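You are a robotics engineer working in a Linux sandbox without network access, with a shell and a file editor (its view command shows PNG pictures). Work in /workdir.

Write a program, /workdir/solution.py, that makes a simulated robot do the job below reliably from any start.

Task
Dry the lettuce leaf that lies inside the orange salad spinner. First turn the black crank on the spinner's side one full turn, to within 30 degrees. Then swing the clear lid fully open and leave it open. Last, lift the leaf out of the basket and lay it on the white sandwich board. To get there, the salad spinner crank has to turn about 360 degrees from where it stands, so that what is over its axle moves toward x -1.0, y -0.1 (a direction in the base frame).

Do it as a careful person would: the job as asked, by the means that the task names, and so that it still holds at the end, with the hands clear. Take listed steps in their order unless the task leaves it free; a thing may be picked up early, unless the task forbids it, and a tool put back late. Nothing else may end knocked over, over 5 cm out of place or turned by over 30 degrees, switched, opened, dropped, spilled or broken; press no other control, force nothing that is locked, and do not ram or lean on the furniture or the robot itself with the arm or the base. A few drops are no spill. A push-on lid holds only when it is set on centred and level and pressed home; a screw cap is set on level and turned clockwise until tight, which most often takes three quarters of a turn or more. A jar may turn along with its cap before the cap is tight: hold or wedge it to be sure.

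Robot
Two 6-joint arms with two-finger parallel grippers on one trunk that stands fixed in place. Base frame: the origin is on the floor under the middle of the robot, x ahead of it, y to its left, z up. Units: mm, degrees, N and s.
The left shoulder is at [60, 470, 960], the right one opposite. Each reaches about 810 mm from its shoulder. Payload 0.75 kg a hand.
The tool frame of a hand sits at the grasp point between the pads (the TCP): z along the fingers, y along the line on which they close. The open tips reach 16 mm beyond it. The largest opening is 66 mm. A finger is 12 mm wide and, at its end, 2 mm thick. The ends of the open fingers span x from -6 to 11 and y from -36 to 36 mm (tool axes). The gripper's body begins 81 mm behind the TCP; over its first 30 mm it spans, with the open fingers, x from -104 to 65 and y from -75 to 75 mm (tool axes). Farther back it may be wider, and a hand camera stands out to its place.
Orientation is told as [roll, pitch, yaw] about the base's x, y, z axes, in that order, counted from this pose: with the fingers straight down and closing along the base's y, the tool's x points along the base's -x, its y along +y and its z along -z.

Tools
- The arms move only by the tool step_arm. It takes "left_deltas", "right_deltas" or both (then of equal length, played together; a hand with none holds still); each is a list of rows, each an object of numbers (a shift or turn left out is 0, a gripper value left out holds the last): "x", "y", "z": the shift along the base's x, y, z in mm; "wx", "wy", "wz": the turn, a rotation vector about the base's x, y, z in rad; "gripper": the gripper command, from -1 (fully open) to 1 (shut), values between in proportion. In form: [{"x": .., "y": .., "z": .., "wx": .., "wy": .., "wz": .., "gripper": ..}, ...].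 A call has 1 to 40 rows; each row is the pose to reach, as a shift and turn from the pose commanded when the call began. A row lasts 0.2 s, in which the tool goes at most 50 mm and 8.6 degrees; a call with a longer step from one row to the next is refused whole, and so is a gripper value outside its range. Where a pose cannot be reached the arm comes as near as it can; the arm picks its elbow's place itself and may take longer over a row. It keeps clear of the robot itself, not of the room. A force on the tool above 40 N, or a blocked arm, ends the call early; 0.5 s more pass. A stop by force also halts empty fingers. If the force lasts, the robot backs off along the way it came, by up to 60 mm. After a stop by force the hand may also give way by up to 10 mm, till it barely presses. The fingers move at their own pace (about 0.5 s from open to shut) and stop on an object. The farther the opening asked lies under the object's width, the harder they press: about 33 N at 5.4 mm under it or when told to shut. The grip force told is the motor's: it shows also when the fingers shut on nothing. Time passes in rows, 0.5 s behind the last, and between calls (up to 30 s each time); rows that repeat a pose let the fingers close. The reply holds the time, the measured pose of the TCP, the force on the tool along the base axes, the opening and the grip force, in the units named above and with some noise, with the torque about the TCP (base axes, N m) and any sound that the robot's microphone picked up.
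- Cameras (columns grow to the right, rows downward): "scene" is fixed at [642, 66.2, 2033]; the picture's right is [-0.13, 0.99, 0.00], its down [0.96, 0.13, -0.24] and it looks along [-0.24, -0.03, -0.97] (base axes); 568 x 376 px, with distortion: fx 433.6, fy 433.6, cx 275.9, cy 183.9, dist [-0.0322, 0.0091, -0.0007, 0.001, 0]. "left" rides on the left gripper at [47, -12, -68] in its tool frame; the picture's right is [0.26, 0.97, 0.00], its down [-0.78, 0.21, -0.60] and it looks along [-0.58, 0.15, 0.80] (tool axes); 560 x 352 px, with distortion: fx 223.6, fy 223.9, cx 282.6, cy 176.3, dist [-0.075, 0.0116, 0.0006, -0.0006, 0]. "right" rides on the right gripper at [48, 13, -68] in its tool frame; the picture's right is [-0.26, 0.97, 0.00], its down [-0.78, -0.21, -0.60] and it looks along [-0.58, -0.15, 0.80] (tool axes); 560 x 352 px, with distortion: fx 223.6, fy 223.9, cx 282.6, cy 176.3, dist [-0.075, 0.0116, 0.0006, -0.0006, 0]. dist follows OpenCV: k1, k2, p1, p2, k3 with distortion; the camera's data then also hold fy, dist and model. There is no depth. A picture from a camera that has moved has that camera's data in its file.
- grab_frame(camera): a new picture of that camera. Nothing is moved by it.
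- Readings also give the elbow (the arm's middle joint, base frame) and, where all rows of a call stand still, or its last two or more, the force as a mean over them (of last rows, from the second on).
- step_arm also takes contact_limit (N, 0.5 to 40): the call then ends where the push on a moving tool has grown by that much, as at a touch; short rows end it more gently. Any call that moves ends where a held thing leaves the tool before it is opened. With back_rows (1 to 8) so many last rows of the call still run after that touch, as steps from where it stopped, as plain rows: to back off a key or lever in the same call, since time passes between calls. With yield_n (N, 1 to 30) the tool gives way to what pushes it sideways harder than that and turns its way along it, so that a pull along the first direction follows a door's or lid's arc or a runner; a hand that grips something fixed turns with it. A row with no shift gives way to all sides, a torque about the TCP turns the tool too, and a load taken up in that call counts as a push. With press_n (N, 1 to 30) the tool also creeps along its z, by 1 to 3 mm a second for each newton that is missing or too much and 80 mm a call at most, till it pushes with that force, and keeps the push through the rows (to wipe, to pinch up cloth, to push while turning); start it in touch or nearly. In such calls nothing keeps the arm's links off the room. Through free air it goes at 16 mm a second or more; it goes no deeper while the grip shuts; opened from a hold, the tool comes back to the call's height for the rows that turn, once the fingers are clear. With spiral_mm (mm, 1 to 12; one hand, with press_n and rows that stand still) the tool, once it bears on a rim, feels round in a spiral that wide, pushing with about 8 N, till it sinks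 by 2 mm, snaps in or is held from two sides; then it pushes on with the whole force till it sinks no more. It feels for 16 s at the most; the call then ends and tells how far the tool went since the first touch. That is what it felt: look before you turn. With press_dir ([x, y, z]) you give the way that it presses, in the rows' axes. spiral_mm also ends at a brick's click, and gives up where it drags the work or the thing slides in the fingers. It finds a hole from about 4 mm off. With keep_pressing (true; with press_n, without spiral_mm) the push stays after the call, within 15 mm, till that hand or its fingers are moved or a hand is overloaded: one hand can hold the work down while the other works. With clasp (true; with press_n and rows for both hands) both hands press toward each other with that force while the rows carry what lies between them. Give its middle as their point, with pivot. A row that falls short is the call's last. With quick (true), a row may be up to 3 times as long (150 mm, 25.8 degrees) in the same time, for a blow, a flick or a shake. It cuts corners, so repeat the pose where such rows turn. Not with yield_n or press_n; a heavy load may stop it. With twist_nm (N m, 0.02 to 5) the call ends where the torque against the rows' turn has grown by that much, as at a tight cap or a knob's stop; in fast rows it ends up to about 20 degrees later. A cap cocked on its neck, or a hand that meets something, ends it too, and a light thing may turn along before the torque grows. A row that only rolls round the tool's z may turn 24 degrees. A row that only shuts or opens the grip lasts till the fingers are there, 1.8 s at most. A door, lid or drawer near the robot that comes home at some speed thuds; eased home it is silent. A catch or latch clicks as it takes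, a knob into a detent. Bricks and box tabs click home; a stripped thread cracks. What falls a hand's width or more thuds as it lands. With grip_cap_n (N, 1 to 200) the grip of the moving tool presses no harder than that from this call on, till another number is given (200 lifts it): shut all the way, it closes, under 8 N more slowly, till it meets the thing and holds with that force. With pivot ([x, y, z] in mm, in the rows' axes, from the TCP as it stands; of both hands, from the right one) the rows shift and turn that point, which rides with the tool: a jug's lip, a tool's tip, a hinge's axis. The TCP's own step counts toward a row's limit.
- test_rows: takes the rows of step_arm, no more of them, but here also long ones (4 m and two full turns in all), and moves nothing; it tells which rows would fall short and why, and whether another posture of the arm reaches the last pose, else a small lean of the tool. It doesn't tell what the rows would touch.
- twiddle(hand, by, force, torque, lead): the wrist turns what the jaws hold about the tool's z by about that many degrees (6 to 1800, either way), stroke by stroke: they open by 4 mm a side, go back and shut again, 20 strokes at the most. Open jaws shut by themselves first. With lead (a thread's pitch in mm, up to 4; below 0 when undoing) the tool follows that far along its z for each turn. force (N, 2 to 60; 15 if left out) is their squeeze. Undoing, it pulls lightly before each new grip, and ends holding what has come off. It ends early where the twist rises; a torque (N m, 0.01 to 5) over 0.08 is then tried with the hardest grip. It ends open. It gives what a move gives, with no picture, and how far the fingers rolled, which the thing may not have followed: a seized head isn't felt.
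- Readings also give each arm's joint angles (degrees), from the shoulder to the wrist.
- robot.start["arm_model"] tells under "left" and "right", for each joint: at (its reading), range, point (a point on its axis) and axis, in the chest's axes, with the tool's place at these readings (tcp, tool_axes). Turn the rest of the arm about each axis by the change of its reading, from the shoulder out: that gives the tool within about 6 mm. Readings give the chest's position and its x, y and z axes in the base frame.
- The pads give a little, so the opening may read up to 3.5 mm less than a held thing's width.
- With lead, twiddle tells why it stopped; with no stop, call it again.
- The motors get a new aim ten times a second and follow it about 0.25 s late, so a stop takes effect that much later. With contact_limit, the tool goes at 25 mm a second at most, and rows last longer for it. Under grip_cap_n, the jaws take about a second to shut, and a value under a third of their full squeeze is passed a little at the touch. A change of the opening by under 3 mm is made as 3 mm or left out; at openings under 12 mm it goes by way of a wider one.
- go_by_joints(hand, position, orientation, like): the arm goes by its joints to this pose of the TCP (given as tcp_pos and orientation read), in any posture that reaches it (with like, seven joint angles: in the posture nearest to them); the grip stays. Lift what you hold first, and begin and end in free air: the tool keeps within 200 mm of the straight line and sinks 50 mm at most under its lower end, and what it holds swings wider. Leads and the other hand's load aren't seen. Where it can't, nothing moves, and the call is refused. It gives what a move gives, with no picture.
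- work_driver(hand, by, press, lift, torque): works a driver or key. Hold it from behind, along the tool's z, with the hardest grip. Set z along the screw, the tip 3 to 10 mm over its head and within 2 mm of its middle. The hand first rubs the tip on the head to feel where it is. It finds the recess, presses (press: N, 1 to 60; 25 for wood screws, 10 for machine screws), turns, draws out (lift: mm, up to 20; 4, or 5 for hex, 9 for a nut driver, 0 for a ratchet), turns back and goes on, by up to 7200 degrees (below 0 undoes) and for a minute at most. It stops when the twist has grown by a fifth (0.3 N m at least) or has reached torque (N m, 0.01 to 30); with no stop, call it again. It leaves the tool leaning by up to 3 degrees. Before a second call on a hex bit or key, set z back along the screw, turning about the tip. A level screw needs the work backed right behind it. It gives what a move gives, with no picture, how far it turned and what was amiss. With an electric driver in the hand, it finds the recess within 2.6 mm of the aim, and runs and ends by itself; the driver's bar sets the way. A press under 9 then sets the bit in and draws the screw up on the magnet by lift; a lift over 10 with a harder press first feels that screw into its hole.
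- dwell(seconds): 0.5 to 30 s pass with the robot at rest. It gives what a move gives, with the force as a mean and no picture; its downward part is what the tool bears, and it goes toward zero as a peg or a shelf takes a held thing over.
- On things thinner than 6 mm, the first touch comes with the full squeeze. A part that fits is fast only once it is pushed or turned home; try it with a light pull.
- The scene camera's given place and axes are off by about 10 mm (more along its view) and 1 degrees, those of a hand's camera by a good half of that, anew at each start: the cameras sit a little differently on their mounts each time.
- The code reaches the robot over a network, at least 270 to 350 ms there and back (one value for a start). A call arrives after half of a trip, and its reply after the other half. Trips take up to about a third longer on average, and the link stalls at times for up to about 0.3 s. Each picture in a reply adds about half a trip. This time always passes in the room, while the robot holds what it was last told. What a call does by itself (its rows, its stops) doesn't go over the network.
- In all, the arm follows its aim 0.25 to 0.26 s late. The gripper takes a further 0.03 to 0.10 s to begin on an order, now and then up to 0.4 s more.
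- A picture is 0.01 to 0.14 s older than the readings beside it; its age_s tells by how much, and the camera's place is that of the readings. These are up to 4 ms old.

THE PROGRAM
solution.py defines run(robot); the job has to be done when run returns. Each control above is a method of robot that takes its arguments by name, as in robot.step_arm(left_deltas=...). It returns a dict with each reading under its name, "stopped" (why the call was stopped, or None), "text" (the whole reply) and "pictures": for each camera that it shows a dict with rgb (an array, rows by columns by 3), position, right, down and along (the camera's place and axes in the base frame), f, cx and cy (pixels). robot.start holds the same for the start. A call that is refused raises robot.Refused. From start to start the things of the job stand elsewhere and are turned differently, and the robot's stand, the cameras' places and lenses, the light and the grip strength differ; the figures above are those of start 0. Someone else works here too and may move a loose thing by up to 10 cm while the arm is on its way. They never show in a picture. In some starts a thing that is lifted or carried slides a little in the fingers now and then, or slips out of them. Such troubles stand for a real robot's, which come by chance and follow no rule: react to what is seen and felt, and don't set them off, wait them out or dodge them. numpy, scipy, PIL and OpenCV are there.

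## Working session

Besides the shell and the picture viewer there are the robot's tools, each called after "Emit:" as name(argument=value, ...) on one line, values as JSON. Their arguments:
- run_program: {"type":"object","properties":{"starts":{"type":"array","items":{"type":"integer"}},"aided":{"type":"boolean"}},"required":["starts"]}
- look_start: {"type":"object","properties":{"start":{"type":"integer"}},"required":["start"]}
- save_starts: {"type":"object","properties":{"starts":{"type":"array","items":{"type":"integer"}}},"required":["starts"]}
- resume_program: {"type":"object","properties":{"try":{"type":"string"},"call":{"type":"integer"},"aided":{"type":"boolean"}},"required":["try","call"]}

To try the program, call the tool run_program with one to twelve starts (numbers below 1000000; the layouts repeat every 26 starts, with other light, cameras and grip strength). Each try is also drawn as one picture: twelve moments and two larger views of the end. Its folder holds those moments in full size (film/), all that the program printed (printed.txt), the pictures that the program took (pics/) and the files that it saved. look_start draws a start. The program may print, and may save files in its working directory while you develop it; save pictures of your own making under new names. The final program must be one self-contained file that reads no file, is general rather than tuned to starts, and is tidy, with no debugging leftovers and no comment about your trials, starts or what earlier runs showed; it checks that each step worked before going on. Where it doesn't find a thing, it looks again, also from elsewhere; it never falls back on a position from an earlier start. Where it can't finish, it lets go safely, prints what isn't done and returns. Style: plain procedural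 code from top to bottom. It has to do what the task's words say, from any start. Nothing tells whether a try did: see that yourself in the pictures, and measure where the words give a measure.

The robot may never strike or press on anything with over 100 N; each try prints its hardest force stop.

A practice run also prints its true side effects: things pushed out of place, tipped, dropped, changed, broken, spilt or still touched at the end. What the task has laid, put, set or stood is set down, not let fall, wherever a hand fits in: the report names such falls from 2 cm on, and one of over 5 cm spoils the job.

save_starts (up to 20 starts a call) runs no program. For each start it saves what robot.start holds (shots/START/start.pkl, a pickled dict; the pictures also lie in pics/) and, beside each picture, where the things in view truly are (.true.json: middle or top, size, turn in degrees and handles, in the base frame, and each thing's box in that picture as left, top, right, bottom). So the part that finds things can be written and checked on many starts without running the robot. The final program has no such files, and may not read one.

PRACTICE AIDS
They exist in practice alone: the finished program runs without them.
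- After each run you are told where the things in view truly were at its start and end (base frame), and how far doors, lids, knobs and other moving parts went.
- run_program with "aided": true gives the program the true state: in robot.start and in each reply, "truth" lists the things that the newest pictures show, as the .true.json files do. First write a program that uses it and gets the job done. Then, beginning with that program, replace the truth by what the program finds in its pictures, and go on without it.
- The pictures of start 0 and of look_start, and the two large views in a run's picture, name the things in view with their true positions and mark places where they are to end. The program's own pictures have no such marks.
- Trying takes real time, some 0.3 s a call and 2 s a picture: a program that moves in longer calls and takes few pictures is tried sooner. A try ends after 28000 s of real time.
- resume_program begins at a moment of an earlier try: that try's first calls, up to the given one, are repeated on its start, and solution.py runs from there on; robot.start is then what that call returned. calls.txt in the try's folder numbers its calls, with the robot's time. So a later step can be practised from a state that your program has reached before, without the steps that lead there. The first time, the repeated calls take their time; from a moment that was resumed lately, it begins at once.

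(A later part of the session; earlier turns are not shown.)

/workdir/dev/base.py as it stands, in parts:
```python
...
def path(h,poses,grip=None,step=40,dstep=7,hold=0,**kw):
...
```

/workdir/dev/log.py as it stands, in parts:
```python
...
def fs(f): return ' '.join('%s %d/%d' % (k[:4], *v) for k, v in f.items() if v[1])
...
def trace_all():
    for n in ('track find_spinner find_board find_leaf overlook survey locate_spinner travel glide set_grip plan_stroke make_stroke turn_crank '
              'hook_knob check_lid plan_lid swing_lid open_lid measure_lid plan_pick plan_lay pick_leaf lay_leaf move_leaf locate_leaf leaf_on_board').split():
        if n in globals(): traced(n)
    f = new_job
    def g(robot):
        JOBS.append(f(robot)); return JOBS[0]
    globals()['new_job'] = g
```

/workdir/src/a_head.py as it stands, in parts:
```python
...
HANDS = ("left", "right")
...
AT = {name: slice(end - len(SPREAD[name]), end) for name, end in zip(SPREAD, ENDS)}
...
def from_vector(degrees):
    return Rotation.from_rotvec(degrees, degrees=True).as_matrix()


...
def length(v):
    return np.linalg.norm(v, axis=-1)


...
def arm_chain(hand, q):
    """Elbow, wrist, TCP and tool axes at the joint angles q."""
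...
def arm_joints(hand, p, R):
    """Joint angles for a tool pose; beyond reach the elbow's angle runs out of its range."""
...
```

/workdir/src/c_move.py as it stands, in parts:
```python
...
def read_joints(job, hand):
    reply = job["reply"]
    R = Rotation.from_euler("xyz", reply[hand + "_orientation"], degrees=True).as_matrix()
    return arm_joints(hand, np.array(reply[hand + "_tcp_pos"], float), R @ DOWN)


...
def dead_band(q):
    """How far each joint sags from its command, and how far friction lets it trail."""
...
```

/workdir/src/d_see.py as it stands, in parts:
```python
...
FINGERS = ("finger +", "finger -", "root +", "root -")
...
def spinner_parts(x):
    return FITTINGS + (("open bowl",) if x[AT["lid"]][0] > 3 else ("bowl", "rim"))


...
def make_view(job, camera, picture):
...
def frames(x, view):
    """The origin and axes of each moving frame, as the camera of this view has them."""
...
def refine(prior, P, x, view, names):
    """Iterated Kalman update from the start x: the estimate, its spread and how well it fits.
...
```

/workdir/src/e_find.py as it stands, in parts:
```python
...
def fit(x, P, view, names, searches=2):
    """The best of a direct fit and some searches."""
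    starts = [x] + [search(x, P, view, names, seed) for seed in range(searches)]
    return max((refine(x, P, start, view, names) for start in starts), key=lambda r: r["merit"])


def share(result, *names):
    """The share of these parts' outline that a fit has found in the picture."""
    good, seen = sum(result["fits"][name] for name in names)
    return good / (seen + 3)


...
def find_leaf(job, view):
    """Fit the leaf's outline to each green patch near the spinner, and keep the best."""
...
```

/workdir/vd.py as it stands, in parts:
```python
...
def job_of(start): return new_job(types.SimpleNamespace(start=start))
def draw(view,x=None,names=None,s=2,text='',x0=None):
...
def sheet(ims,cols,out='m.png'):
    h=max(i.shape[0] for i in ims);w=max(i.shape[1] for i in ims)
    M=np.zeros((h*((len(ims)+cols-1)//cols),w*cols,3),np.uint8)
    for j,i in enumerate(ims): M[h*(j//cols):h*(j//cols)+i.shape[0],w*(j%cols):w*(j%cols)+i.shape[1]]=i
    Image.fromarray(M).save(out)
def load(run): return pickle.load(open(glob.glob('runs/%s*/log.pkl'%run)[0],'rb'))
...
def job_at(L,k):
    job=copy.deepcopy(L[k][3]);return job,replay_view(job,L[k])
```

```bash
cd /workdir && sed -i "s/plan_pick plan_lay pick_leaf/plan_pick plan_nudge nudge_leaf straddle_leaf pick_leaf/" dev/log.py; grep -v plan_lay runs/019_start0/trace.txt | sed -n '/open_lid/,$p' | cut -c1-230 | sed 's/| dsp[^]]*]//; s/true cr/T/'
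cat > show.py <<'E'
exec(open('vd.py').read())
L=load(sys.argv[1]);ims=[]
ks=[int(a) for a in sys.argv[3:]]
for k in ks:
    while L[k][0]!='grab_frame': k+=1
    job,v=job_at(L,k);nx=[e[3] for e in L[k+1:] if e[3]];x=nx[0]['x'] if nx else job['x']
    names=spinner_parts(x)+(('leaf',) if x[AT['leaf']].any() else ())+(('board',) if x[AT['board']].any() else ())
    ims.append(draw(v,x,names,1,str(k)))
sheet(ims,int(sys.argv[2]))
E
```

```text
#62 t146 open_lid() -> True   [5.1s]
  #63 t151 travel(left) -> True   [0.0s]
  #64 t151 track(scene) -> knob 12/12 stem 3/4 hing 3/16 gear 6/11 hand 14/16 open 47/50  cr 358.5 lid 100.1  T 358.7 lid 100.0 [0.1s]
  #64 t151 find_board(scene) -> True  [ -25.5 -329.8   11.    -1.5] [1.1s]
  #64 t151 find_leaf(scene) -> True  cr 358.5 lid 100.1 leaf [ -7.  -53.2  30.   83.1]  T 358.7 lid 100.0 leaf [ -6.8 -54.5  30.   83.7   0. ] [0.1s]
 #64 t151 locate_leaf() -> True   [1.4s]
 #64 t151 plan_pick() -> left [ 12. 180.  30.]   [0.6s]
  #65 t158 travel(left) -> True   [0.0s]
  #66 t158 track(scene) -> knob 12/12 stem 3/4 hing 4/16 gear 6/11 hand 14/16 open 42/43  cr 358.4 lid 100.2 leaf [ -6.9 -53.2  30.   83.1]  T 358.7 lid 100.0 leaf [ -6.8 -54.5  30.   83.7   0. ] [
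  #67 t158 track(left) -> hand 1/13 open 37/46  cr 358.4 lid 100.2 leaf [ -6.9 -53.2  30.   83.1]  T 358.7 lid 100.0 leaf [ -6.8 -54.5  30.   83.7   0. ] [0.4s]
  #68 t164 glide(left) -> True  at [ -4.5 -36.8  69.6] F [-14.0, 11.1, 3.2] [0.0s]
  #69 t164 find_leaf(left) -> True  cr 358.5 lid 100.2 leaf [ -4.7 -55.2  30.   83.4]  T 358.7 lid 100.0 leaf [ -6.8 -54.5  30.   83.7   0. ] [0.2s]
  #70 t166 glide(left,3) -> True  at [ -1.  -40.2  59.3] F [-13.7, 10.3, 4.7] [0.0s]
  #71 t166 find_leaf(left) -> True  cr 358.5 lid 100.2 leaf [ -3.1 -55.1  29.9  85.2]  T 358.9 lid 100.0 leaf [ -4.8 -54.8  30.   84.7   0. ] [0.2s]
  #72 t169 glide(left,3) -> True  at [  4.5 -42.1  57.8] F [9.1, -4.4, 13.9] [0.0s]
  #73 t169 find_leaf(left) -> True  cr 358.5 lid 100.2 leaf [  4.  -55.4  29.8  92.1]  T 360.5 lid 100.0 leaf [  2.3 -54.9  29.   92.7   0. ] [0.2s]
  #74 t171 glide(left,5) -> True  at [  3.9 -43.6  71.4] F [2.5, -2.2, -7.1] [0.0s]
  #75 t176 glide(left,9) -> True  at [  4.6   8.6 227.8] F [-0.2, -1.1, -8.6] [0.0s]
 #75 t176 pick_leaf(left) -> False   [1.8s]
  #76 t181 travel(left) -> True   [0.0s]
  #77 t181 track(scene) -> knob 12/12 stem 2/4 hing 3/16 gear 6/11 hand 15/16 open 49/50  cr 358.5 lid 100.2 leaf [  4.2 -55.6  29.8  92.2]  T 360.5 lid 100.0 leaf [  2.3 -54.9  30.   92.7   0. ] [
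  #77 t181 find_board(scene) -> True  [ -21.7 -329.6   11.    -1.3] [1.1s]
  #77 t181 find_leaf(scene) -> True  cr 358.5 lid 100.2 leaf [  1.9 -53.7  30.   92.3]  T 360.5 lid 100.0 leaf [  2.3 -54.9  30.   92.7   0. ] [0.1s]
 #77 t181 locate_leaf() -> True   [1.4s]
 #77 t181 plan_pick() -> left [ 12. 180.  30.]   [0.6s]
  #78 t187 travel(left) -> True   [0.0s]
  #79 t187 track(scene) -> knob 12/12 stem 3/4 hing 3/16 gear 6/11 hand 15/16 open 39/41  cr 358.6 lid 100.2 leaf [  2.  -53.6  30.   92.3]  T 360.5 lid 100.0 leaf [  2.3 -54.9  30.   92.7   0. ] [
  #80 t187 track(left) -> hing 10/14 hand 0/23 open 44/46  cr 358.6 lid 100.2 leaf [  2.  -53.7  30.   92.3]  T 360.5 lid 100.0 leaf [  2.3 -54.9  30.   92.7   0. ] [0.4s]
  #81 t192 glide(left) -> True  at [  2.  -37.   69.4] F [-12.1, 9.8, 4.5] [0.0s]
  #82 t192 find_leaf(left) -> True  cr 358.6 lid 100.2 leaf [  3.7 -56.6  30.2  91.7]  T 360.5 lid 100.0 leaf [  2.3 -54.9  30.   92.7   0. ] [0.2s]
  #83 t194 glide(left,3) -> True  at [  5.9 -40.1  60.4] F [-12.3, 10.8, 6.4] [0.0s]
  #84 t194 find_leaf(left) -> True  cr 358.6 lid 100.2 leaf [  5.8 -56.4  30.1  94.6]  T 360.8 lid 100.0 leaf [  3.3 -55.   30.   94.7   0. ] [0.2s]
  #85 t197 glide(left,3) -> True  at [ 12.1 -41.9  59.5] F [6.9, -0.8, 15.9] [0.0s]
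  #86 t197 find_leaf(left) -> True  cr 358.6 lid 100.2 leaf [ 15.2 -54.8  30.1 106.9]  T 362.7 lid 100.0 leaf [ 11.5 -54.2  31.  104.7   3. ] [0.2s]
  #87 t199 glide(left,5) -> True  at [ 11.6 -43.   70.6] F [-1.6, 1.0, -8.4] [0.0s]
  #88 t204 glide(left,9) -> True  at [-29.2  13.7 227.9] F [1.5, 0.1, -7.7] [0.0s]
 #88 t204 pick_leaf(left) -> False   [1.8s]
  #89 t208 travel(left) -> True   [0.0s]
  #90 t208 track(scene) -> knob 12/13 stem 2/4 hing 4/16 gear 7/11 hand 14/16 open 48/49  cr 358.7 lid 100.2 leaf [ 15.3 -54.9  30.1 107. ]  T 362.2 lid 100.0 leaf [  9.5 -53.9  30.  101.7   0. ] [
  #90 t208 find_board(scene) -> True  [ -20.4 -329.9   11.    -1. ] [1.1s]
  #90 t208 find_leaf(scene) -> True  cr 358.7 lid 100.2 leaf [  9.9 -53.1  30.  102.2]  T 362.2 lid 100.0 leaf [  9.5 -53.9  30.  101.7   0. ] [0.1s]
 #90 t208 locate_leaf() -> True   [1.4s]
 #90 t208 plan_pick() -> left [ 12. 180.  30.]   [0.6s]
  #91 t214 travel(left) -> True   [0.0s]
  #92 t214 track(scene) -> knob 14/14 stem 3/4 hing 5/16 gear 7/11 hand 14/16 open 38/41  cr 358.8 lid 100.2 leaf [ 10.  -53.1  30.  102.3]  T 362.2 lid 100.0 leaf [  9.5 -53.9  30.  101.7   0. ] [
  #93 t214 track(left) -> hing 2/3 hand 0/23 open 43/43  cr 358.8 lid 100.2 leaf [ 10.  -53.1  30.  102.3]  T 362.2 lid 100.0 leaf [  9.5 -53.9  30.  101.7   0. ] [0.5s]
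  #94 t219 glide(left) -> True  at [  6.9 -37.2  69.7] F [-10.8, 8.7, 4.3] [0.0s]
  #95 t219 find_leaf(left) -> True  cr 358.8 lid 100.2 leaf [ 13.  -54.9  30.1 102.2]  T 362.2 lid 100.0 leaf [  9.5 -53.9  30.  101.7   0. ] [0.2s]
  #96 t222 glide(left,3) -> True  at [ 11.3 -39.5  60. ] F [-12.0, 10.4, 6.7] [0.0s]
  #97 t222 find_leaf(left) -> True  cr 358.8 lid 100.2 leaf [ 14.4 -54.7  30.1 103.5]  T 362.6 lid 100.0 leaf [ 11.5 -54.2  30.  103.7   0. ] [0.2s]
  #98 t224 glide(left,3) -> True  at [  9.7 -41.2  46.1] F [4.1, -1.8, 7.0] [0.0s]
  #99 t224 find_leaf(left) -> False  cr 358.8 lid 100.2 leaf [ 14.4 -54.7  30.1 103.5]  T 364.6 lid 100.0 leaf [ -4.5 -59.9  53.  113.7  89. ] [0.2s]
  #100 t227 glide(left,5) -> True  at [ 10.3 -42.   71. ] F [-1.1, 0.7, -8.3] [0.0s]
  #101 t232 glide(left,9) -> True  at [-24.   13.9 227.5] F [1.2, 1.4, -7.8] [0.0s]
 #101 t232 pick_leaf(left) -> False   [1.8s]
  #102 t235 travel(left) -> True   [0.0s]
  #103 t235 track(scene) -> knob 11/12 stem 3/4 hing 4/16 gear 7/11 hand 2/16 open 47/50  cr 358.9 lid 100.2 leaf [ 14.3 -54.7  30.1 103.6]  T 364.5 lid 100.0 leaf [ -4.5 -59.9  53.   27.7  90. ] [
  #103 t235 find_board(scene) -> True  [ -20.6 -329.8   11.    -1. ] [1.2s]
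  #103 t235 find_leaf(scene) -> False  cr 358.9 lid 100.2 leaf [ 14.3 -54.7  30.1 103.6]  T 364.5 lid 100.0 leaf [ -4.5 -59.9  53.   27.7  90. ] [0.1s]
   #104 t240 travel(left) -> True   [0.0s]
  #104 t240 overlook(left,330,62,0) -> True   [0.0s]
  #105 t240 track(left) -> hing 13/25 open 56/59  cr 358.9 lid 100.2 leaf [ 14.5 -55.1  30.2 103.6]  T 364.5 lid 100.0 leaf [ -4.5 -59.9  53.   27.7  90. ] [0.2s]
  #105 t240 find_leaf(left) -> False  cr 358.9 lid 100.2 leaf [ 14.5 -55.1  30.2 103.6]  T 364.5 lid 100.0 leaf [ -4.5 -59.9  53.   27.7  90. ] [0.0s]
  #105 t240 overlook(left,330,58,1) -> False   [0.0s]
   #106 t242 travel(left) -> True   [0.0s]
  #106 t242 overlook(left,330,54,2) -> True   [0.0s]
  #107 t242 track(left) -> hing 6/14 hand 0/9 open 58/62  cr 358.9 lid 100.2 leaf [ 14.1 -55.1  30.2 103.6]  T 364.5 lid 100.0 leaf [ -4.5 -59.9  53.   27.7  90. ] [0.2s]
  #107 t242 find_leaf(left) -> False  cr 358.9 lid 100.2 leaf [ 14.1 -55.1  30.2 103.6]  T 364.5 lid 100.0 leaf [ -4.5 -59.9  53.   27.7  90. ] [0.0s]
   #108 t250 travel(left) -> True   [0.0s]
  #108 t250 overlook(left,330,50,3) -> True   [0.0s]
  #109 t250 track(left) -> gear 19/33  cr 358.9 lid 100.2 leaf [ 14.2 -54.8  30.2 103.5]  T 364.5 lid 100.0 leaf [ -4.5 -59.9  53.   27.7  90. ] [0.4s]
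  #109 t250 find_leaf(left) -> False  cr 358.9 lid 100.2 leaf [ 14.2 -54.8  30.2 103.5]  T 364.5 lid 100.0 leaf [ -4.5 -59.9  53.   27.7  90. ] [0.0s]
 #109 t250 locate_leaf() -> False   [3.1s]
#109 t250 move_leaf() -> False   [14.6s]
#111 t260 travel(left) -> True   [0.0s]
Not done: laying the leaf on the board
```

```bash
cd /workdir && cat > fr3.py <<'E'
exec(open('vd.py').read())
np.set_printoptions(precision=2)
def data(run):
    L=load(run);job=job_of(L[0][1]);out={h:[] for h in HANDS}
    for k,e in enumerate(L[1:],1):
        if e[0]!='step_arm': continue
        h=[h for h in HANDS if h+'_deltas' in e[2]][0];rows=e[2][h+'_deltas'];p0,R0=job['command'][h];q0=read_joints(job,h)
        P=[(p0+[r.get(c,0) for c in 'xyz'],from_vector(np.degrees([r.get('w'+c,0) for c in 'xyz']))@R0) for r in rows]
        job['reply']=e[1];job['command'][h]=P[-1]
        if e[1]['stopped']: job['command'][h]=arm_chain(h,read_joints(job,h))[2:];continue
        C=np.array([arm_joints(h,p0,R0)]+[arm_joints(h,*p) for p in P]);q=read_joints(job,h)
        if len(C)<4: continue
        d=np.diff(C[-3:],axis=0);dr=np.where((d>0.05).all(0),1,np.where((d<-.05).all(0),-1,0))*(abs(q-q0)>.3)
        out[h].append((k,q,C[-1]-q,dr,d[-1]))
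    return out
if __name__=='__main__':
  for run in sys.argv[1:]:
    for h,D in data(run).items():
        if len(D)<6: continue
        print(run,h,len(D))
        for j in range(6):
            R=[(dead_band(q)[0][j],dead_band(q)[1][j],e[j],dr[j]) for k,q,e,dr,v in D if dr[j]];R=np.array(R)
            A=np.c_[R[:,1]*R[:,3],np.ones(len(R))];y=R[:,2]+R[:,0];c=np.linalg.lstsq(A,y,rcond=None)[0]
            print('   j%d n%d friction x%.2f bias %.2f  rms before %.2f after %.2f med %.2f'%(j+1,len(R),*c,np.sqrt(((y-A[:,0])**2).mean()),(y-A@c).std(),np.median(abs(y-A@c))))
E
python3 fr3.py 019_start0 019_start9 019_start13 018_start15 018_start6; python3 - <<'E'
import sys
__name__='x'
exec(open('/workdir/fr3.py').read())
for k,q,e,dr,v in data('019_start0')['left']:
    if k>64: print(k,q.round(),e+dead_band(q)[0],v)
E
```

```text
019_start0 left 34
   j1 n24 friction x0.84 bias 0.08  rms before 0.18 after 0.16 med 0.08
   j2 n32 friction x1.01 bias -0.00  rms before 0.15 after 0.15 med 0.11
   j3 n32 friction x0.90 bias 0.12  rms before 0.30 after 0.26 med 0.19
   j4 n32 friction x0.60 bias -0.02  rms before 0.34 after 0.33 med 0.19
   j5 n33 friction x1.10 bias -0.01  rms before 0.22 after 0.22 med 0.13
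   j6 n29 friction x1.34 bias -0.08  rms before 0.26 after 0.24 med 0.20
019_start0 right 15
   j1 n12 friction x0.80 bias -0.02  rms before 0.08 after 0.06 med 0.05
   j2 n14 friction x1.08 bias -0.08  rms before 0.15 after 0.12 med 0.10
   j3 n15 friction x1.14 bias -0.02  rms before 0.18 after 0.17 med 0.15
   j4 n15 friction x1.84 bias 0.24  rms before 0.33 after 0.17 med 0.11
   j5 n15 friction x0.86 bias 0.15  rms before 0.21 after 0.13 med 0.11
   j6 n14 friction x1.62 bias 0.10  rms before 0.21 after 0.18 med 0.18
019_start9 left 33
   j1 n27 friction x1.29 bias 0.04  rms before 0.16 after 0.15 med 0.06
   j2 n32 friction x0.95 bias -0.04  rms before 0.22 after 0.21 med 0.12
   j3 n29 friction x1.20 bias 0.08  rms before 0.28 after 0.26 med 0.15
   j4 n33 friction x1.42 bias 0.01  rms before 0.30 after 0.30 med 0.24
   j5 n33 friction x1.00 bias 0.11  rms before 0.23 after 0.20 med 0.12
   j6 n31 friction x1.39 bias 0.08  rms before 0.32 after 0.30 med 0.22
019_start9 right 10
   j1 n9 friction x0.80 bias -0.02  rms before 0.13 after 0.12 med 0.09
   j2 n10 friction x1.05 bias 0.01  rms before 0.18 after 0.17 med 0.08
   j3 n9 friction x1.24 bias -0.02  rms before 0.25 after 0.23 med 0.10
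   j4 n9 friction x1.43 bias 0.15  rms before 0.33 after 0.30 med 0.13
   j5 n10 friction x0.64 bias 0.14  rms before 0.26 after 0.18 med 0.14
   j6 n10 friction x0.33 bias 0.22  rms before 0.35 after 0.26 med 0.17
019_start13 right 33
   j1 n23 friction x0.81 bias 0.04  rms before 0.16 after 0.15 med 0.08
   j2 n32 friction x1.05 bias -0.06  rms before 0.13 after 0.11 med 0.06
   j3 n31 friction x1.15 bias 0.03  rms before 0.20 after 0.19 med 0.10
   j4 n27 friction x0.99 bias 0.13  rms before 0.36 after 0.33 med 0.23
   j5 n30 friction x0.97 bias 0.10  rms before 0.25 after 0.23 med 0.17
   j6 n27 friction x1.31 bias 0.06  rms before 0.32 after 0.31 med 0.17
018_start15 left 19
   j1 n19 friction x1.68 bias 0.07  rms before 0.23 after 0.19 med 0.06
   j2 n18 friction x1.00 bias 0.12  rms before 0.21 after 0.16 med 0.14
   j3 n19 friction x1.12 bias -0.07  rms before 0.22 after 0.21 med 0.13
   j4 n19 friction x2.76 bias 0.04  rms before 0.42 after 0.32 med 0.17
   j5 n17 friction x1.35 bias -0.03  rms before 0.24 after 0.22 med 0.19
   j6 n18 friction x2.04 bias 0.05  rms before 0.32 after 0.28 med 0.10
018_start6 right 19
   j1 n17 friction x1.40 bias 0.11  rms before 0.17 after 0.12 med 0.06
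   j2 n18 friction x0.97 bias -0.04  rms before 0.16 after 0.15 med 0.12
   j3 n18 friction x1.24 bias 0.09  rms before 0.21 after 0.15 med 0.11
   j4 n17 friction x2.54 bias 0.06  rms before 0.38 after 0.28 med 0.22
   j5 n17 friction x1.07 bias 0.00  rms before 0.15 after 0.15 med 0.11
   j6 n19 friction x1.52 bias -0.15  rms before 0.23 after 0.18 med 0.11
65 [-30.  30.  76. -42.  65.  96.] [-0.24  1.38 -0.57 -0.61 -0.25  0.32] [-2.    3.25 -1.02 -2.83 -2.94  6.42]
68 [-39.  45.  73. -29.  47.  71.] [-0.06  1.37 -0.47 -0.15 -0.03 -0.15] [-0.63  1.5  -0.97  1.28 -0.66 -2.38]
70 [-39.  47.  71. -29.  47.  71.] [ 0.22  1.21  0.16 -0.61 -0.36  0.33] [ 0.06  0.37 -0.18 -0.12 -0.1   0.05]
72 [-39.  47.  72. -30.  44.  70.] [-0.27  2.39  0.94  0.46 -0.14  0.28] [-0.04  0.2   0.2  -0.19 -0.43 -0.04]
74 [-39.  46.  72. -30.  46.  70.] [-0.07 -1.21 -0.21  0.25  0.01 -0.52] [-0.   -0.38 -0.42  0.25  0.36 -0.35]
75 [-30.  30.  76. -43.  65.  97.] [ 0.06 -1.19 -0.07 -0.49 -0.03  0.09] [ 0.49 -0.56 -0.34 -0.46  1.33  0.95]
76 [  0. -19.  91.   0. 109.   0.] [ 0.2  -0.76  0.43  0.15  0.39 -0.3 ] [ 1.13 -1.62  0.48  1.52  1.62 -3.36]
78 [-45.  27.  70.   2.  71.  28.] [-0.02  1.14 -0.21  0.04 -0.62  0.2 ] [-3.2   3.27 -1.48  0.14 -2.69  1.97]
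81 [-39.  45.  75. -27.  42.  62.] [ 0.12  1.25 -0.34 -0.18 -0.27 -0.12] [ 0.34  1.7  -0.55 -2.72 -1.03  3.17]
83 [-39.  46.  74. -27.  42.  63.] [-0.06  1.52 -0.36 -0.39  0.03  0.19] [-0.04  0.46 -0.33 -0.14 -0.02  0.23]
85 [-39.  46.  75. -28.  39.  60.] [-0.6   2.58  0.93  0.23 -0.34 -0.03] [-0.07  0.23  0.15 -0.05 -0.47 -0.34]
87 [-40.  45.  74. -27.  40.  59.] [-0.05 -1.27 -0.04 -0.05  0.   -0.05] [ 0.   -0.51 -0.5   0.38  0.49 -0.48]
88 [-45.  27.  70.   2.  71.  28.] [-0.09 -1.04 -0.41  0.02  0.43 -0.06] [-0.28 -0.51 -0.86  0.9   2.13 -0.91]
89 [  0. -19.  91.  -0. 109.   0.] [ 0.21 -0.74  0.24 -0.05  0.55 -0.46] [ 3.2  -3.18  1.48 -0.15  2.7  -1.97]
91 [-46.  26.  71.   7.  69.  16.] [-0.08  0.91  0.19  0.09 -0.87  0.34] [-3.29  3.22 -1.37  0.53 -2.86  1.11]
94 [-41.  43.  78. -22.  37.  48.] [ 0.25  1.27 -0.29 -0.69 -0.23  0.54] [ 0.35  1.63 -0.42 -3.12 -1.26  3.51]
96 [-40.  45.  77. -23.  36.  50.] [ 0.08  1.34 -0.13 -0.05 -0.3   0.16] [ 0.04  0.37 -0.2  -0.22 -0.11  0.25]
98 [-41.  46.  77. -24.  34.  49.] [-0.02  1.38  0.76  0.39 -0.5  -0.5 ] [-0.03  0.27  0.07 -0.04 -0.34 -0.09]
100 [-41.  44.  76. -22.  37.  47.] [ 0.01 -1.22 -0.23 -0.02  0.19 -0.02] [-0.   -0.48 -0.24  0.34  0.49 -0.42]
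101 [-46.  26.  72.   7.  68.  16.] [-0.23 -1.08 -0.4   0.39  0.45 -0.54] [-0.28 -0.49 -0.87  0.87  2.13 -0.81]
102 [  0. -19.  91.   0. 109.   0.] [ 0.28 -0.84  0.45 -0.26  0.44 -0.15] [ 3.29 -3.13  1.37 -0.5   2.89 -1.16]
104 [-31.  19.  79. -13.  79.  10.] [-0.23  0.94 -0.17 -0.34 -0.45  0.21] [-2.86  3.41 -1.06 -1.24 -2.68  0.86]
108 [-73.  46.  59.  58.  43. 106.] [-0.1   1.05  0.14  0.26 -0.49  0.32] [-0.98  1.19 -0.43  1.9  -0.95  4.1 ]
110 [ -3. -16.  89.   3. 106.   5.] [ 0.06 -0.77  0.44  0.01  0.41 -0.42] [ 1.84 -1.5   0.77 -1.4   1.56 -2.45]
```

```bash
cd /workdir && cat > tr.sh <<'E'
#!/bin/bash
sed -n "/$2/,\$p" runs/$1/trace.txt | grep -v plan_lay | sed 's/| dsp[^]]*]//; s/true cr/T/; s/ \[[0-9.]*s\]$//; s/  */ /g; s/lid [0-9.]* leaf/leaf/g' | cut -c1-200
E
chmod +x tr.sh; ./tr.sh 019_start9 plan_pick; ./tr.sh 019_start13 plan_pick;python3 show.py 019_start0 3 67 69 71 73 97 99
```

```text
 #91 t196 plan_pick() -> left [-12. 0. -30.] 
 #93 t204 travel(left) -> True 
 #94 t204 track(scene) -> knob 10/10 stem 1/5 hing 0/12 gear 4/6 hand 17/17 open 55/63 cr 359.9 leaf [ 0.7 -52.7 30. -87.7] T 359.9 leaf [ -0.9 -55.1 30. 89.7 0. ]
 #95 t204 track(left) -> hing 16/22 hand 0/22 open 41/41 cr 359.9 leaf [ 0.7 -52.7 30. -87.7] T 359.9 leaf [ -0.9 -55.1 30. 89.7 0. ]
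 #96 t209 glide(left) -> True at [ -1.2 -34.9 66.5] F [-19.6, 1.4, 2.4]
 #97 t209 find_leaf(left) -> True cr 359.9 leaf [ -0.8 -55.7 30.1 -90.5] T 359.9 leaf [ -0.9 -55.1 30. 89.7 0. ]
 #98 t212 glide(left,3) -> True at [ -0.9 -38.3 56.3] F [-18.2, 2.9, 2.3]
 #99 t212 find_leaf(left) -> True cr 359.9 leaf [ -1. -55.8 30.1 -90.6] T 359.9 leaf [ -0.9 -55.1 30. 89.7 0. ]
 #100 t214 glide(left,3) -> True at [ -0.4 -39.5 42.7] F [4.6, 1.0, 5.8]
 #101 t214 find_leaf(left) -> True cr 359.9 leaf [ -0.9 -55.1 29.9 -89.8] T 359.9 leaf [ -0.9 -55.1 30. 89.7 0. ]
 #102 t217 set_grip(left,0) -> 57.9 at [ -0.8 -39.3 41.6] F [-2.8, 1.5, 4.2]
 #103 t219 glide(left,5) -> True at [ -0.9 -39.4 69.1] F [-3.6, 1.4, -8.7]
 #104 t224 glide(left,9) -> True at [ -8. 6.1 225.9] F [-1.8, 1.1, -8.8]
 #104 t224 pick_leaf(left) -> True 
 #105 t231 travel(left) -> True 
 #106 t231 find_board(scene) -> True [ -13.3 -326.1 11. 1.1]
 #107 t237 glide(left,5) -> True at [ -38.3 -329. 31. ] F [-13.4, 16.6, 5.4]
 #108 t238 set_grip(left,66.0) -> 66.0 at [ -36.9 -330. 31.5] F [-4.9, 4.7, 4.6]
 #109 t241 glide(left,8) -> True at [ -51.9 -329.1 106.9] F [2.1, -2.4, -7.3]
 #109 t241 lay_leaf(left) -> True 
 #110 t246 travel(left) -> True 
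 #111 t246 track(scene) -> knob 10/10 stem 1/5 hing 0/12 gear 4/6 hand 17/17 open 36/41 cr 359.9 leaf [ -0.9 -55.2 29.9 -89.8] T 359.9 leaf [ -22.6 -326.5 18. 2.7 0. ]
 #111 t246 find_board(scene) -> True [ -13.4 -326.4 11. 0.7]
 #111 t246 find_leaf(scene) -> True cr 359.9 leaf [ -20.4 -326.8 18. 3.6] T 359.9 leaf [ -22.6 -326.5 18. 2.7 0. ]
 #111 t246 locate_leaf() -> True 
#111 t246 move_leaf() -> True 
Done.
 #63 t146 plan_pick() -> right [-24. 180. 0.] 
 #64 t152 travel(right) -> True 
 #65 t152 track(scene) -> knob 9/13 stem 1/4 hing 6/13 gear 6/12 hand 21/21 open 39/39 cr 360.0 leaf [ -1.3 -55. 30. -90.3] T 360.0 leaf [ 0.1 -54.4 30. 90.1 0. ]
 #66 t152 track(right) -> open 44/44 cr 360.0 leaf [ -1.3 -55. 30. -90.3] T 360.0 leaf [ 0.1 -54.4 30. 90.1 0. ]
 #67 t158 glide(right) -> True at [ 0.1 -27.2 67.4] F [-17.2, -13.8, 1.9]
 #68 t158 find_leaf(right) -> True cr 360.0 leaf [ -0.8 -53.9 30.1 -89.4] T 360.0 leaf [ 0.1 -54.4 30. 90.1 0. ]
 #69 t160 glide(right,3) -> True at [ 0.4 -23.4 58.2] F [-5.9, -5.7, 3.8]
 #70 t160 find_leaf(right) -> True cr 360.0 leaf [ -0.8 -54.5 30.2 -89.9] T 360.0 leaf [ 0.1 -54.4 30. 90.1 0. ]
 #71 t163 glide(right,3) -> True at [ 0.2 -26.8 41.8] F [3.9, 4.1, 5.5]
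 #72 t163 find_leaf(right) -> True cr 360.0 leaf [ -1.1 -53.2 30. -90.5] T 360.0 leaf [ 0.1 -54.4 30. 90.1 0. ]
 #73 t166 set_grip(right,0) -> 57.6 at [ 0.3 -27. 41.4] F [-1.3, -0.5, 5.7]
 #74 t168 glide(right,5) -> True at [ 0.6 -27.5 66.4] F [-2.4, 0.0, -9.5]
 #75 t172 glide(right,9) -> True at [-31.9 23.5 223.6] F [-0.4, 0.5, -9.7]
 #75 t172 pick_leaf(right) -> True 
 #77 t182 travel(right) -> True 
 #78 t182 find_board(scene) -> True [ -21.3 -326.6 11. -0. ]
 #79 t188 glide(right,5) -> True at [ -30.8 -360.8 29.5] F [3.1, 0.6, 6.4]
 #80 t190 set_grip(right,66.0) -> 65.8 at [ -30.5 -360.5 29.4] F [-0.3, 0.9, 0.2]
 #81 t193 glide(right,8) -> True at [ -31. -360.8 106. ] F [-1.7, 1.1, -10.4]
 #81 t193 lay_leaf(right) -> True 
 #82 t197 travel(right) -> True 
 #83 t197 track(scene) -> knob 9/13 stem 1/4 hing 7/13 gear 2/11 hand 21/21 open 49/51 cr 360.1 leaf [ -1.1 -53.2 30. -90.5] T 360.0 leaf [ -21.3 -335.4 18. 72.1 0. ]
 #83 t197 find_board(scene) -> True [ -21.4 -326.6 11. 0.1]
 #83 t197 find_leaf(scene) -> True cr 360.1 leaf [ -21.8 -334.9 18. -109.3] T 360.0 leaf [ -21.3 -335.4 18. 72.1 0. ]
 #83 t197 locate_leaf() -> True 
#83 t197 move_leaf() -> True 
Done.
```

View /workdir/m.png

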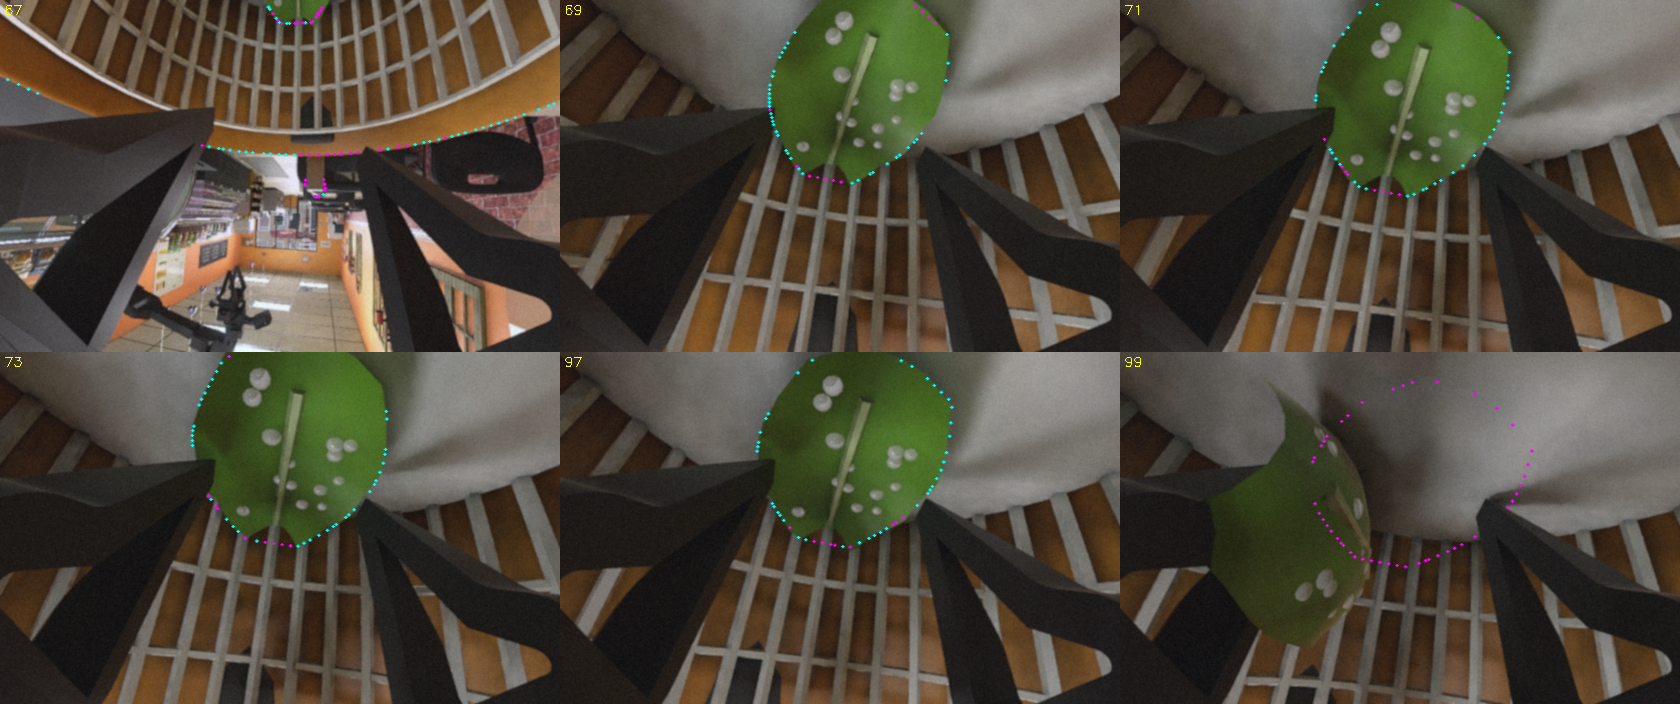

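```bash
cd /workdir && cat > v14.py <<'E'
exec(open('vd.py').read())
ims=[]
for run in ('019_start0','019_start9'):
  L=load(run)
  for k,e in enumerate(L):
    if e[0]=='grab_frame' and e[2]['camera']=='left':
        job,v=job_at(L,k);r=refine(job['x'],job['P'],job['x'],v,FINGERS);x=job['x'];sd=np.sqrt(np.diag(job['P']))
        if k%3==1: print(k,fs(r['fits']),x[AT['left mount']],sd[AT['left mount']],x[AT['left joints']],x[AT['left play']],v['opening'])
        if run=='019_start0' and k in (69,71,97,99):
            find_leaf(job,v);ims.append(draw(v,job['x'],FINGERS+('leaf',),3)[:750,450:1300]);print(k,job['x'][AT['left play']],job['x'][AT['leaf']])
sheet(ims,2)
E
python3 v14.py
```

```text
67 fing 22/41 fing 33/42 [ 1.1  0.9  8.3 -0.1  0.   0.6] [0.6 0.5 0.7 0.3 0.3 0.2] [ 1.3 -0.3  0.3 -4.2 -1.7  0.1] [ 0.  0.  0. -0.  0.  0.] 64.0
69 [-0.1  0.1 -0.7  0.1  0.1 -0. ] [ -4.7 -55.2  30.   83.4]
71 [-0.1  0.2 -0.7  0.1  0.2 -0. ] [ -3.1 -55.1  29.9  85.2]
73 fing 26/38 fing 29/39 [ 1.7  1.1  8.1  0.  -0.3  0.6] [0.5 0.4 0.4 0.2 0.3 0.2] [ 1.3  0.   0.1 -3.9 -1.6 -0.3] [-0.1  0.2 -0.6  0.1  0.1 -0. ] 63.9
82 fing 25/39 fing 26/40 [ 1.7  1.2  8.1  0.1 -0.4  0.6] [0.5 0.4 0.4 0.2 0.3 0.1] [ 1.1  0.   0.1 -3.8 -1.7 -0.3] [-0.2 -0.2  0.4  0.   0.   0.1] 64.0
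97 fing 32/38 fing 23/39 [ 1.8  1.2  8.2  0.1 -0.4  0.6] [0.4 0.3 0.3 0.2 0.3 0.1] [ 1.1  0.1  0.1 -3.8 -1.7 -0.4] [ 0.  -0.2 -0.1 -0.  -0.   0.1] 64.0
97 [-0.  -0.2 -0.2  0.  -0.   0.1] [ 14.4 -54.7  30.1 103.5]
99 [-0.  -0.2 -0.2  0.  -0.   0.1] [ 14.4 -54.7  30.1 103.5]
109 fing 38/38 fing 25/39 [ 1.7  1.1  8.2  0.  -0.4  0.6] [0.4 0.3 0.3 0.2 0.2 0.1] [ 1.1  0.2  0.1 -3.8 -1.8 -0.3] [-0.  -0.1  0.2 -0.  -0.   0. ] 64.0
37 fing 41/41 fing 40/40 [-1.2  3.5 13.9 -0.   0.2 -0.1] [0.5 0.4 0.2 0.3 0.3 0.1] [-1.   0.1  0.   4.  -1.1 -0.9] [-0.1 -0.   0.  -0.  -0.  -0. ] 66.0
49 fing 41/41 fing 40/40 [-1.1  3.5 13.9  0.   0.2 -0.1] [0.4 0.3 0.1 0.3 0.3 0.1] [-1.1  0.1 -0.   4.1 -1.2 -1.1] [-0.  -0.1 -0.   0.  -0.  -0. ] 66.0
61 fing 40/40 fing 36/36 [-1.2  3.5 14.   0.1  0.2 -0.1] [0.4 0.3 0.1 0.2 0.2 0.1] [-1.1  0.1  0.   4.1 -1.2 -1.1] [-0.   0.1 -0.   0.   0.   0. ] 65.4
97 fing 27/41 fing 28/40 [-1.3  3.6 14.   0.1  0.3 -0.1] [0.3 0.2 0.1 0.2 0.2 0.1] [-1.1  0.1  0.   4.1 -1.3 -1.1] [ 0.1 -0.   0.1 -0.1  0.1  0.1] 66.0
```

View /workdir/m.png

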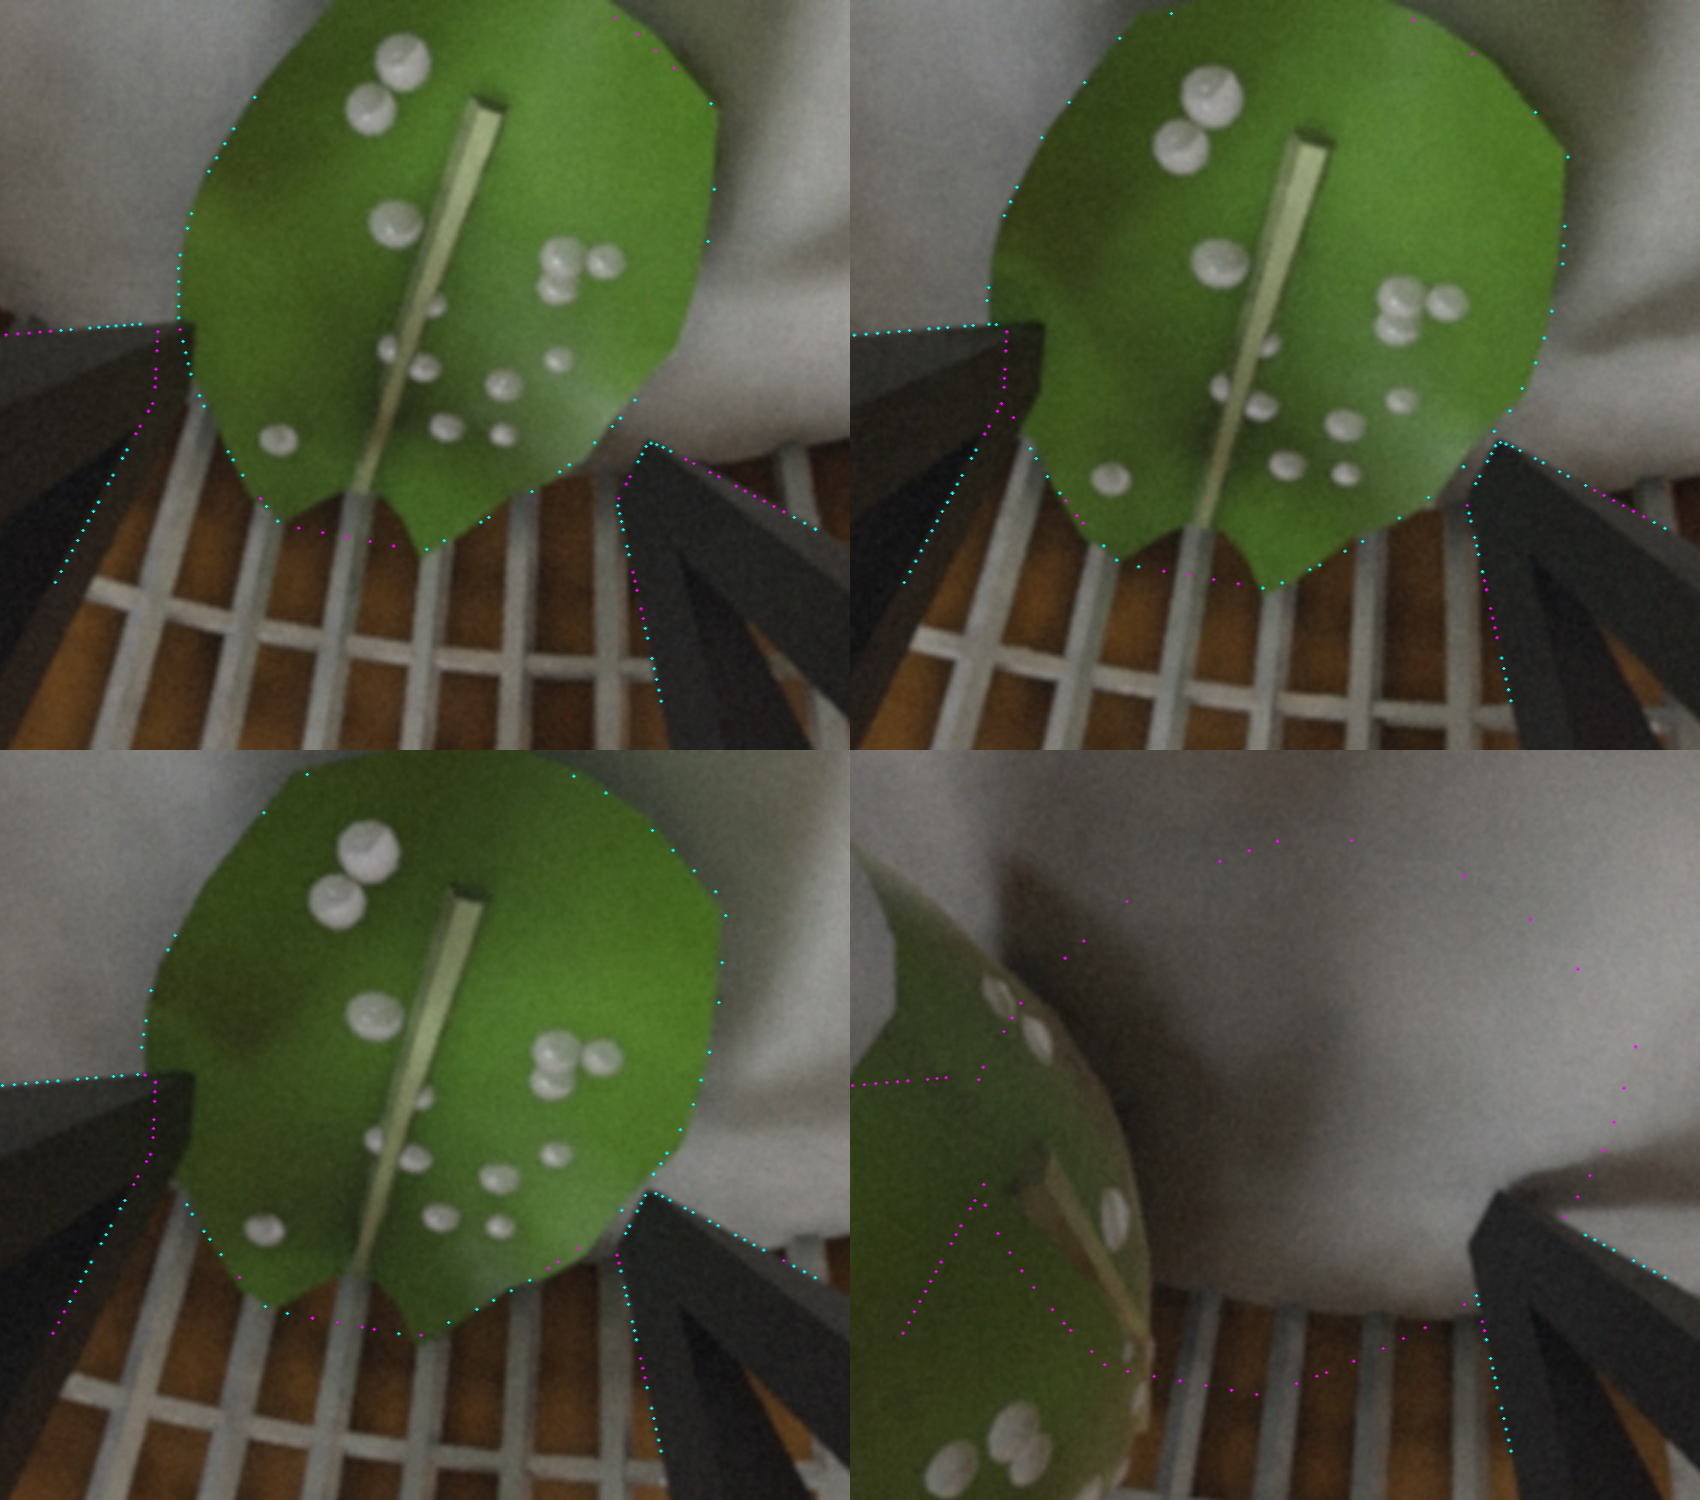

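```bash
cd /workdir && cat > v15.py <<'E'
exec(open('vd.py').read())
from multiprocessing import Pool
def f(path):
    L=pickle.load(open(path,'rb'));out=[]
    if 'pictures' not in L[0][1] or 'left' not in L[0][1]['pictures']: return ''
    for h in HANDS:
        job=job_of(L[0][1]);pics=[L[0][1]['pictures'][h]]+[e[1]['pictures'][h] for e in L[1:] if e[0]=='grab_frame' and h in e[1]['pictures'] and e[1].get(h+'_opening',0)>65.2]
        if len(pics)<4: continue
        o=[]
        for n in (len(pics),1,2,3,4):
            v=make_view(job,h,dict(pics[0],rgb=np.mean([p['rgb'] for p in pics[:n]],0)));r=fit(job['x'],job['P'],v,FINGERS,4)
            tip=lambda x:np.array([frames(x,v)[k][0]+frames(x,v)[k][1]@[3.6,0,16] for k in FINGERS[:2]])
            if not o: ref=tip(r['x'])
            o.append('%.2f/%.2f e%.1f'%(share(r,FINGERS[0]),share(r,FINGERS[1]),length(tip(r['x'])-ref).max()))
        out.append('%s %s %d '%(path[5:-8],h,len(pics))+' | '.join(o))
    return '\n'.join(out)
for o in Pool(2).map(f,sorted(glob.glob('runs/01[3-9]*/log.pkl'))):
    if o: print(o)
E
export OMP_NUM_THREADS=1 OPENBLAS_NUM_THREADS=1; time python3 v15.py
```

```text
013_start0 left 9 0.93/0.93 e0.0 | 0.67/0.93 e0.3 | 0.93/0.92 e0.1 | 0.93/0.92 e0.1 | 0.93/0.93 e0.0
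013_start0 right 9 0.93/0.92 e0.0 | 0.93/0.11 e4.1 | 0.93/0.93 e0.4 | 0.93/0.93 e0.4 | 0.93/0.93 e0.3
013_start10 left 9 0.93/0.93 e0.0 | 0.86/0.44 e0.1 | 0.93/0.93 e0.1 | 0.93/0.93 e0.0 | 0.93/0.93 e0.0
013_start10 right 9 0.93/0.93 e0.0 | 0.84/0.40 e3.7 | 0.87/0.88 e0.2 | 0.93/0.93 e0.2 | 0.93/0.93 e0.2
013_start15 left 9 0.91/0.91 e0.0 | 0.30/0.92 e0.4 | 0.33/0.93 e12.8 | 0.33/0.93 e12.7 | 0.92/0.92 e0.4
013_start15 right 9 0.91/0.92 e0.0 | 0.91/0.16 e0.1 | 0.91/0.59 e0.1 | 0.91/0.84 e0.0 | 0.91/0.92 e0.0
013_start17 left 9 0.94/0.93 e0.0 | 0.14/0.93 e1.3 | 0.89/0.93 e0.1 | 0.83/0.93 e0.1 | 0.94/0.93 e0.0
013_start17 right 9 0.93/0.94 e0.0 | 0.93/0.09 e1.3 | 0.93/0.94 e0.1 | 0.93/0.94 e0.0 | 0.93/0.94 e0.0
013_start2 left 9 0.93/0.93 e0.0 | 0.51/0.93 e0.3 | 0.86/0.93 e0.1 | 0.88/0.93 e0.1 | 0.93/0.93 e0.0
013_start2 right 9 0.93/0.92 e0.0 | 0.93/0.08 e2.5 | 0.93/0.21 e0.4 | 0.93/0.92 e0.0 | 0.93/0.92 e0.0
013_start6 right 9 0.94/0.94 e0.0 | 0.71/0.86 e0.2 | 0.94/0.90 e0.1 | 0.94/0.94 e0.1 | 0.94/0.94 e0.1
014_start0 left 6 0.93/0.93 e0.0 | 0.67/0.93 e0.4 | 0.93/0.93 e0.1 | 0.93/0.93 e0.0 | 0.93/0.93 e0.0
014_start15 left 9 0.91/0.91 e0.0 | 0.30/0.92 e0.4 | 0.92/0.92 e0.3 | 0.92/0.92 e0.3 | 0.91/0.91 e0.0
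014_start6 right 9 0.94/0.94 e0.0 | 0.71/0.86 e0.2 | 0.94/0.86 e0.1 | 0.94/0.88 e0.2 | 0.94/0.80 e0.2
017_start0 right 11 0.93/0.93 e0.0 | 0.93/0.11 e3.9 | 0.93/0.93 e0.6 | 0.93/0.92 e0.4 | 0.93/0.92 e0.4
018_start0 left 6 0.93/0.92 e0.0 | 0.67/0.93 e0.3 | 0.93/0.93 e0.2 | 0.93/0.93 e0.1 | 0.93/0.93 e0.1
018_start15 left 10 0.92/0.92 e0.0 | 0.30/0.92 e0.1 | 0.92/0.91 e0.1 | 0.92/0.92 e0.1 | 0.92/0.92 e0.1
018_start6 right 16 0.94/0.94 e0.0 | 0.71/0.86 e0.1 | 0.94/0.86 e0.0 | 0.94/0.86 e0.0 | 0.94/0.84 e0.0
018_start9 left 6 0.93/0.93 e0.0 | 0.64/0.93 e0.1 | 0.91/0.91 e0.1 | 0.93/0.93 e0.1 | 0.93/0.93 e0.1
019_start0 left 6 0.93/0.93 e0.0 | 0.67/0.93 e0.3 | 0.93/0.92 e0.1 | 0.93/0.92 e0.1 | 0.92/0.93 e0.1
019_start0 right 11 0.93/0.93 e0.0 | 0.93/0.11 e4.0 | 0.93/0.93 e0.5 | 0.93/0.93 e0.4 | 0.93/0.92 e0.3
019_start13 right 16 0.92/0.93 e0.0 | 0.91/0.32 e4.8 | 0.92/0.93 e0.6 | 0.92/0.93 e0.6 | 0.92/0.93 e0.6
019_start9 left 21 0.93/0.93 e0.0 | 0.64/0.93 e0.1 | 0.91/0.93 e0.1 | 0.93/0.93 e0.1 | 0.93/0.93 e0.1
019_start9 right 8 0.93/0.92 e0.0 | 0.88/0.86 e0.1 | 0.83/0.92 e0.1 | 0.90/0.92 e0.1 | 0.93/0.92 e0.1
real	0m17.341s
user	0m33.469s
sys	0m0.400s
```

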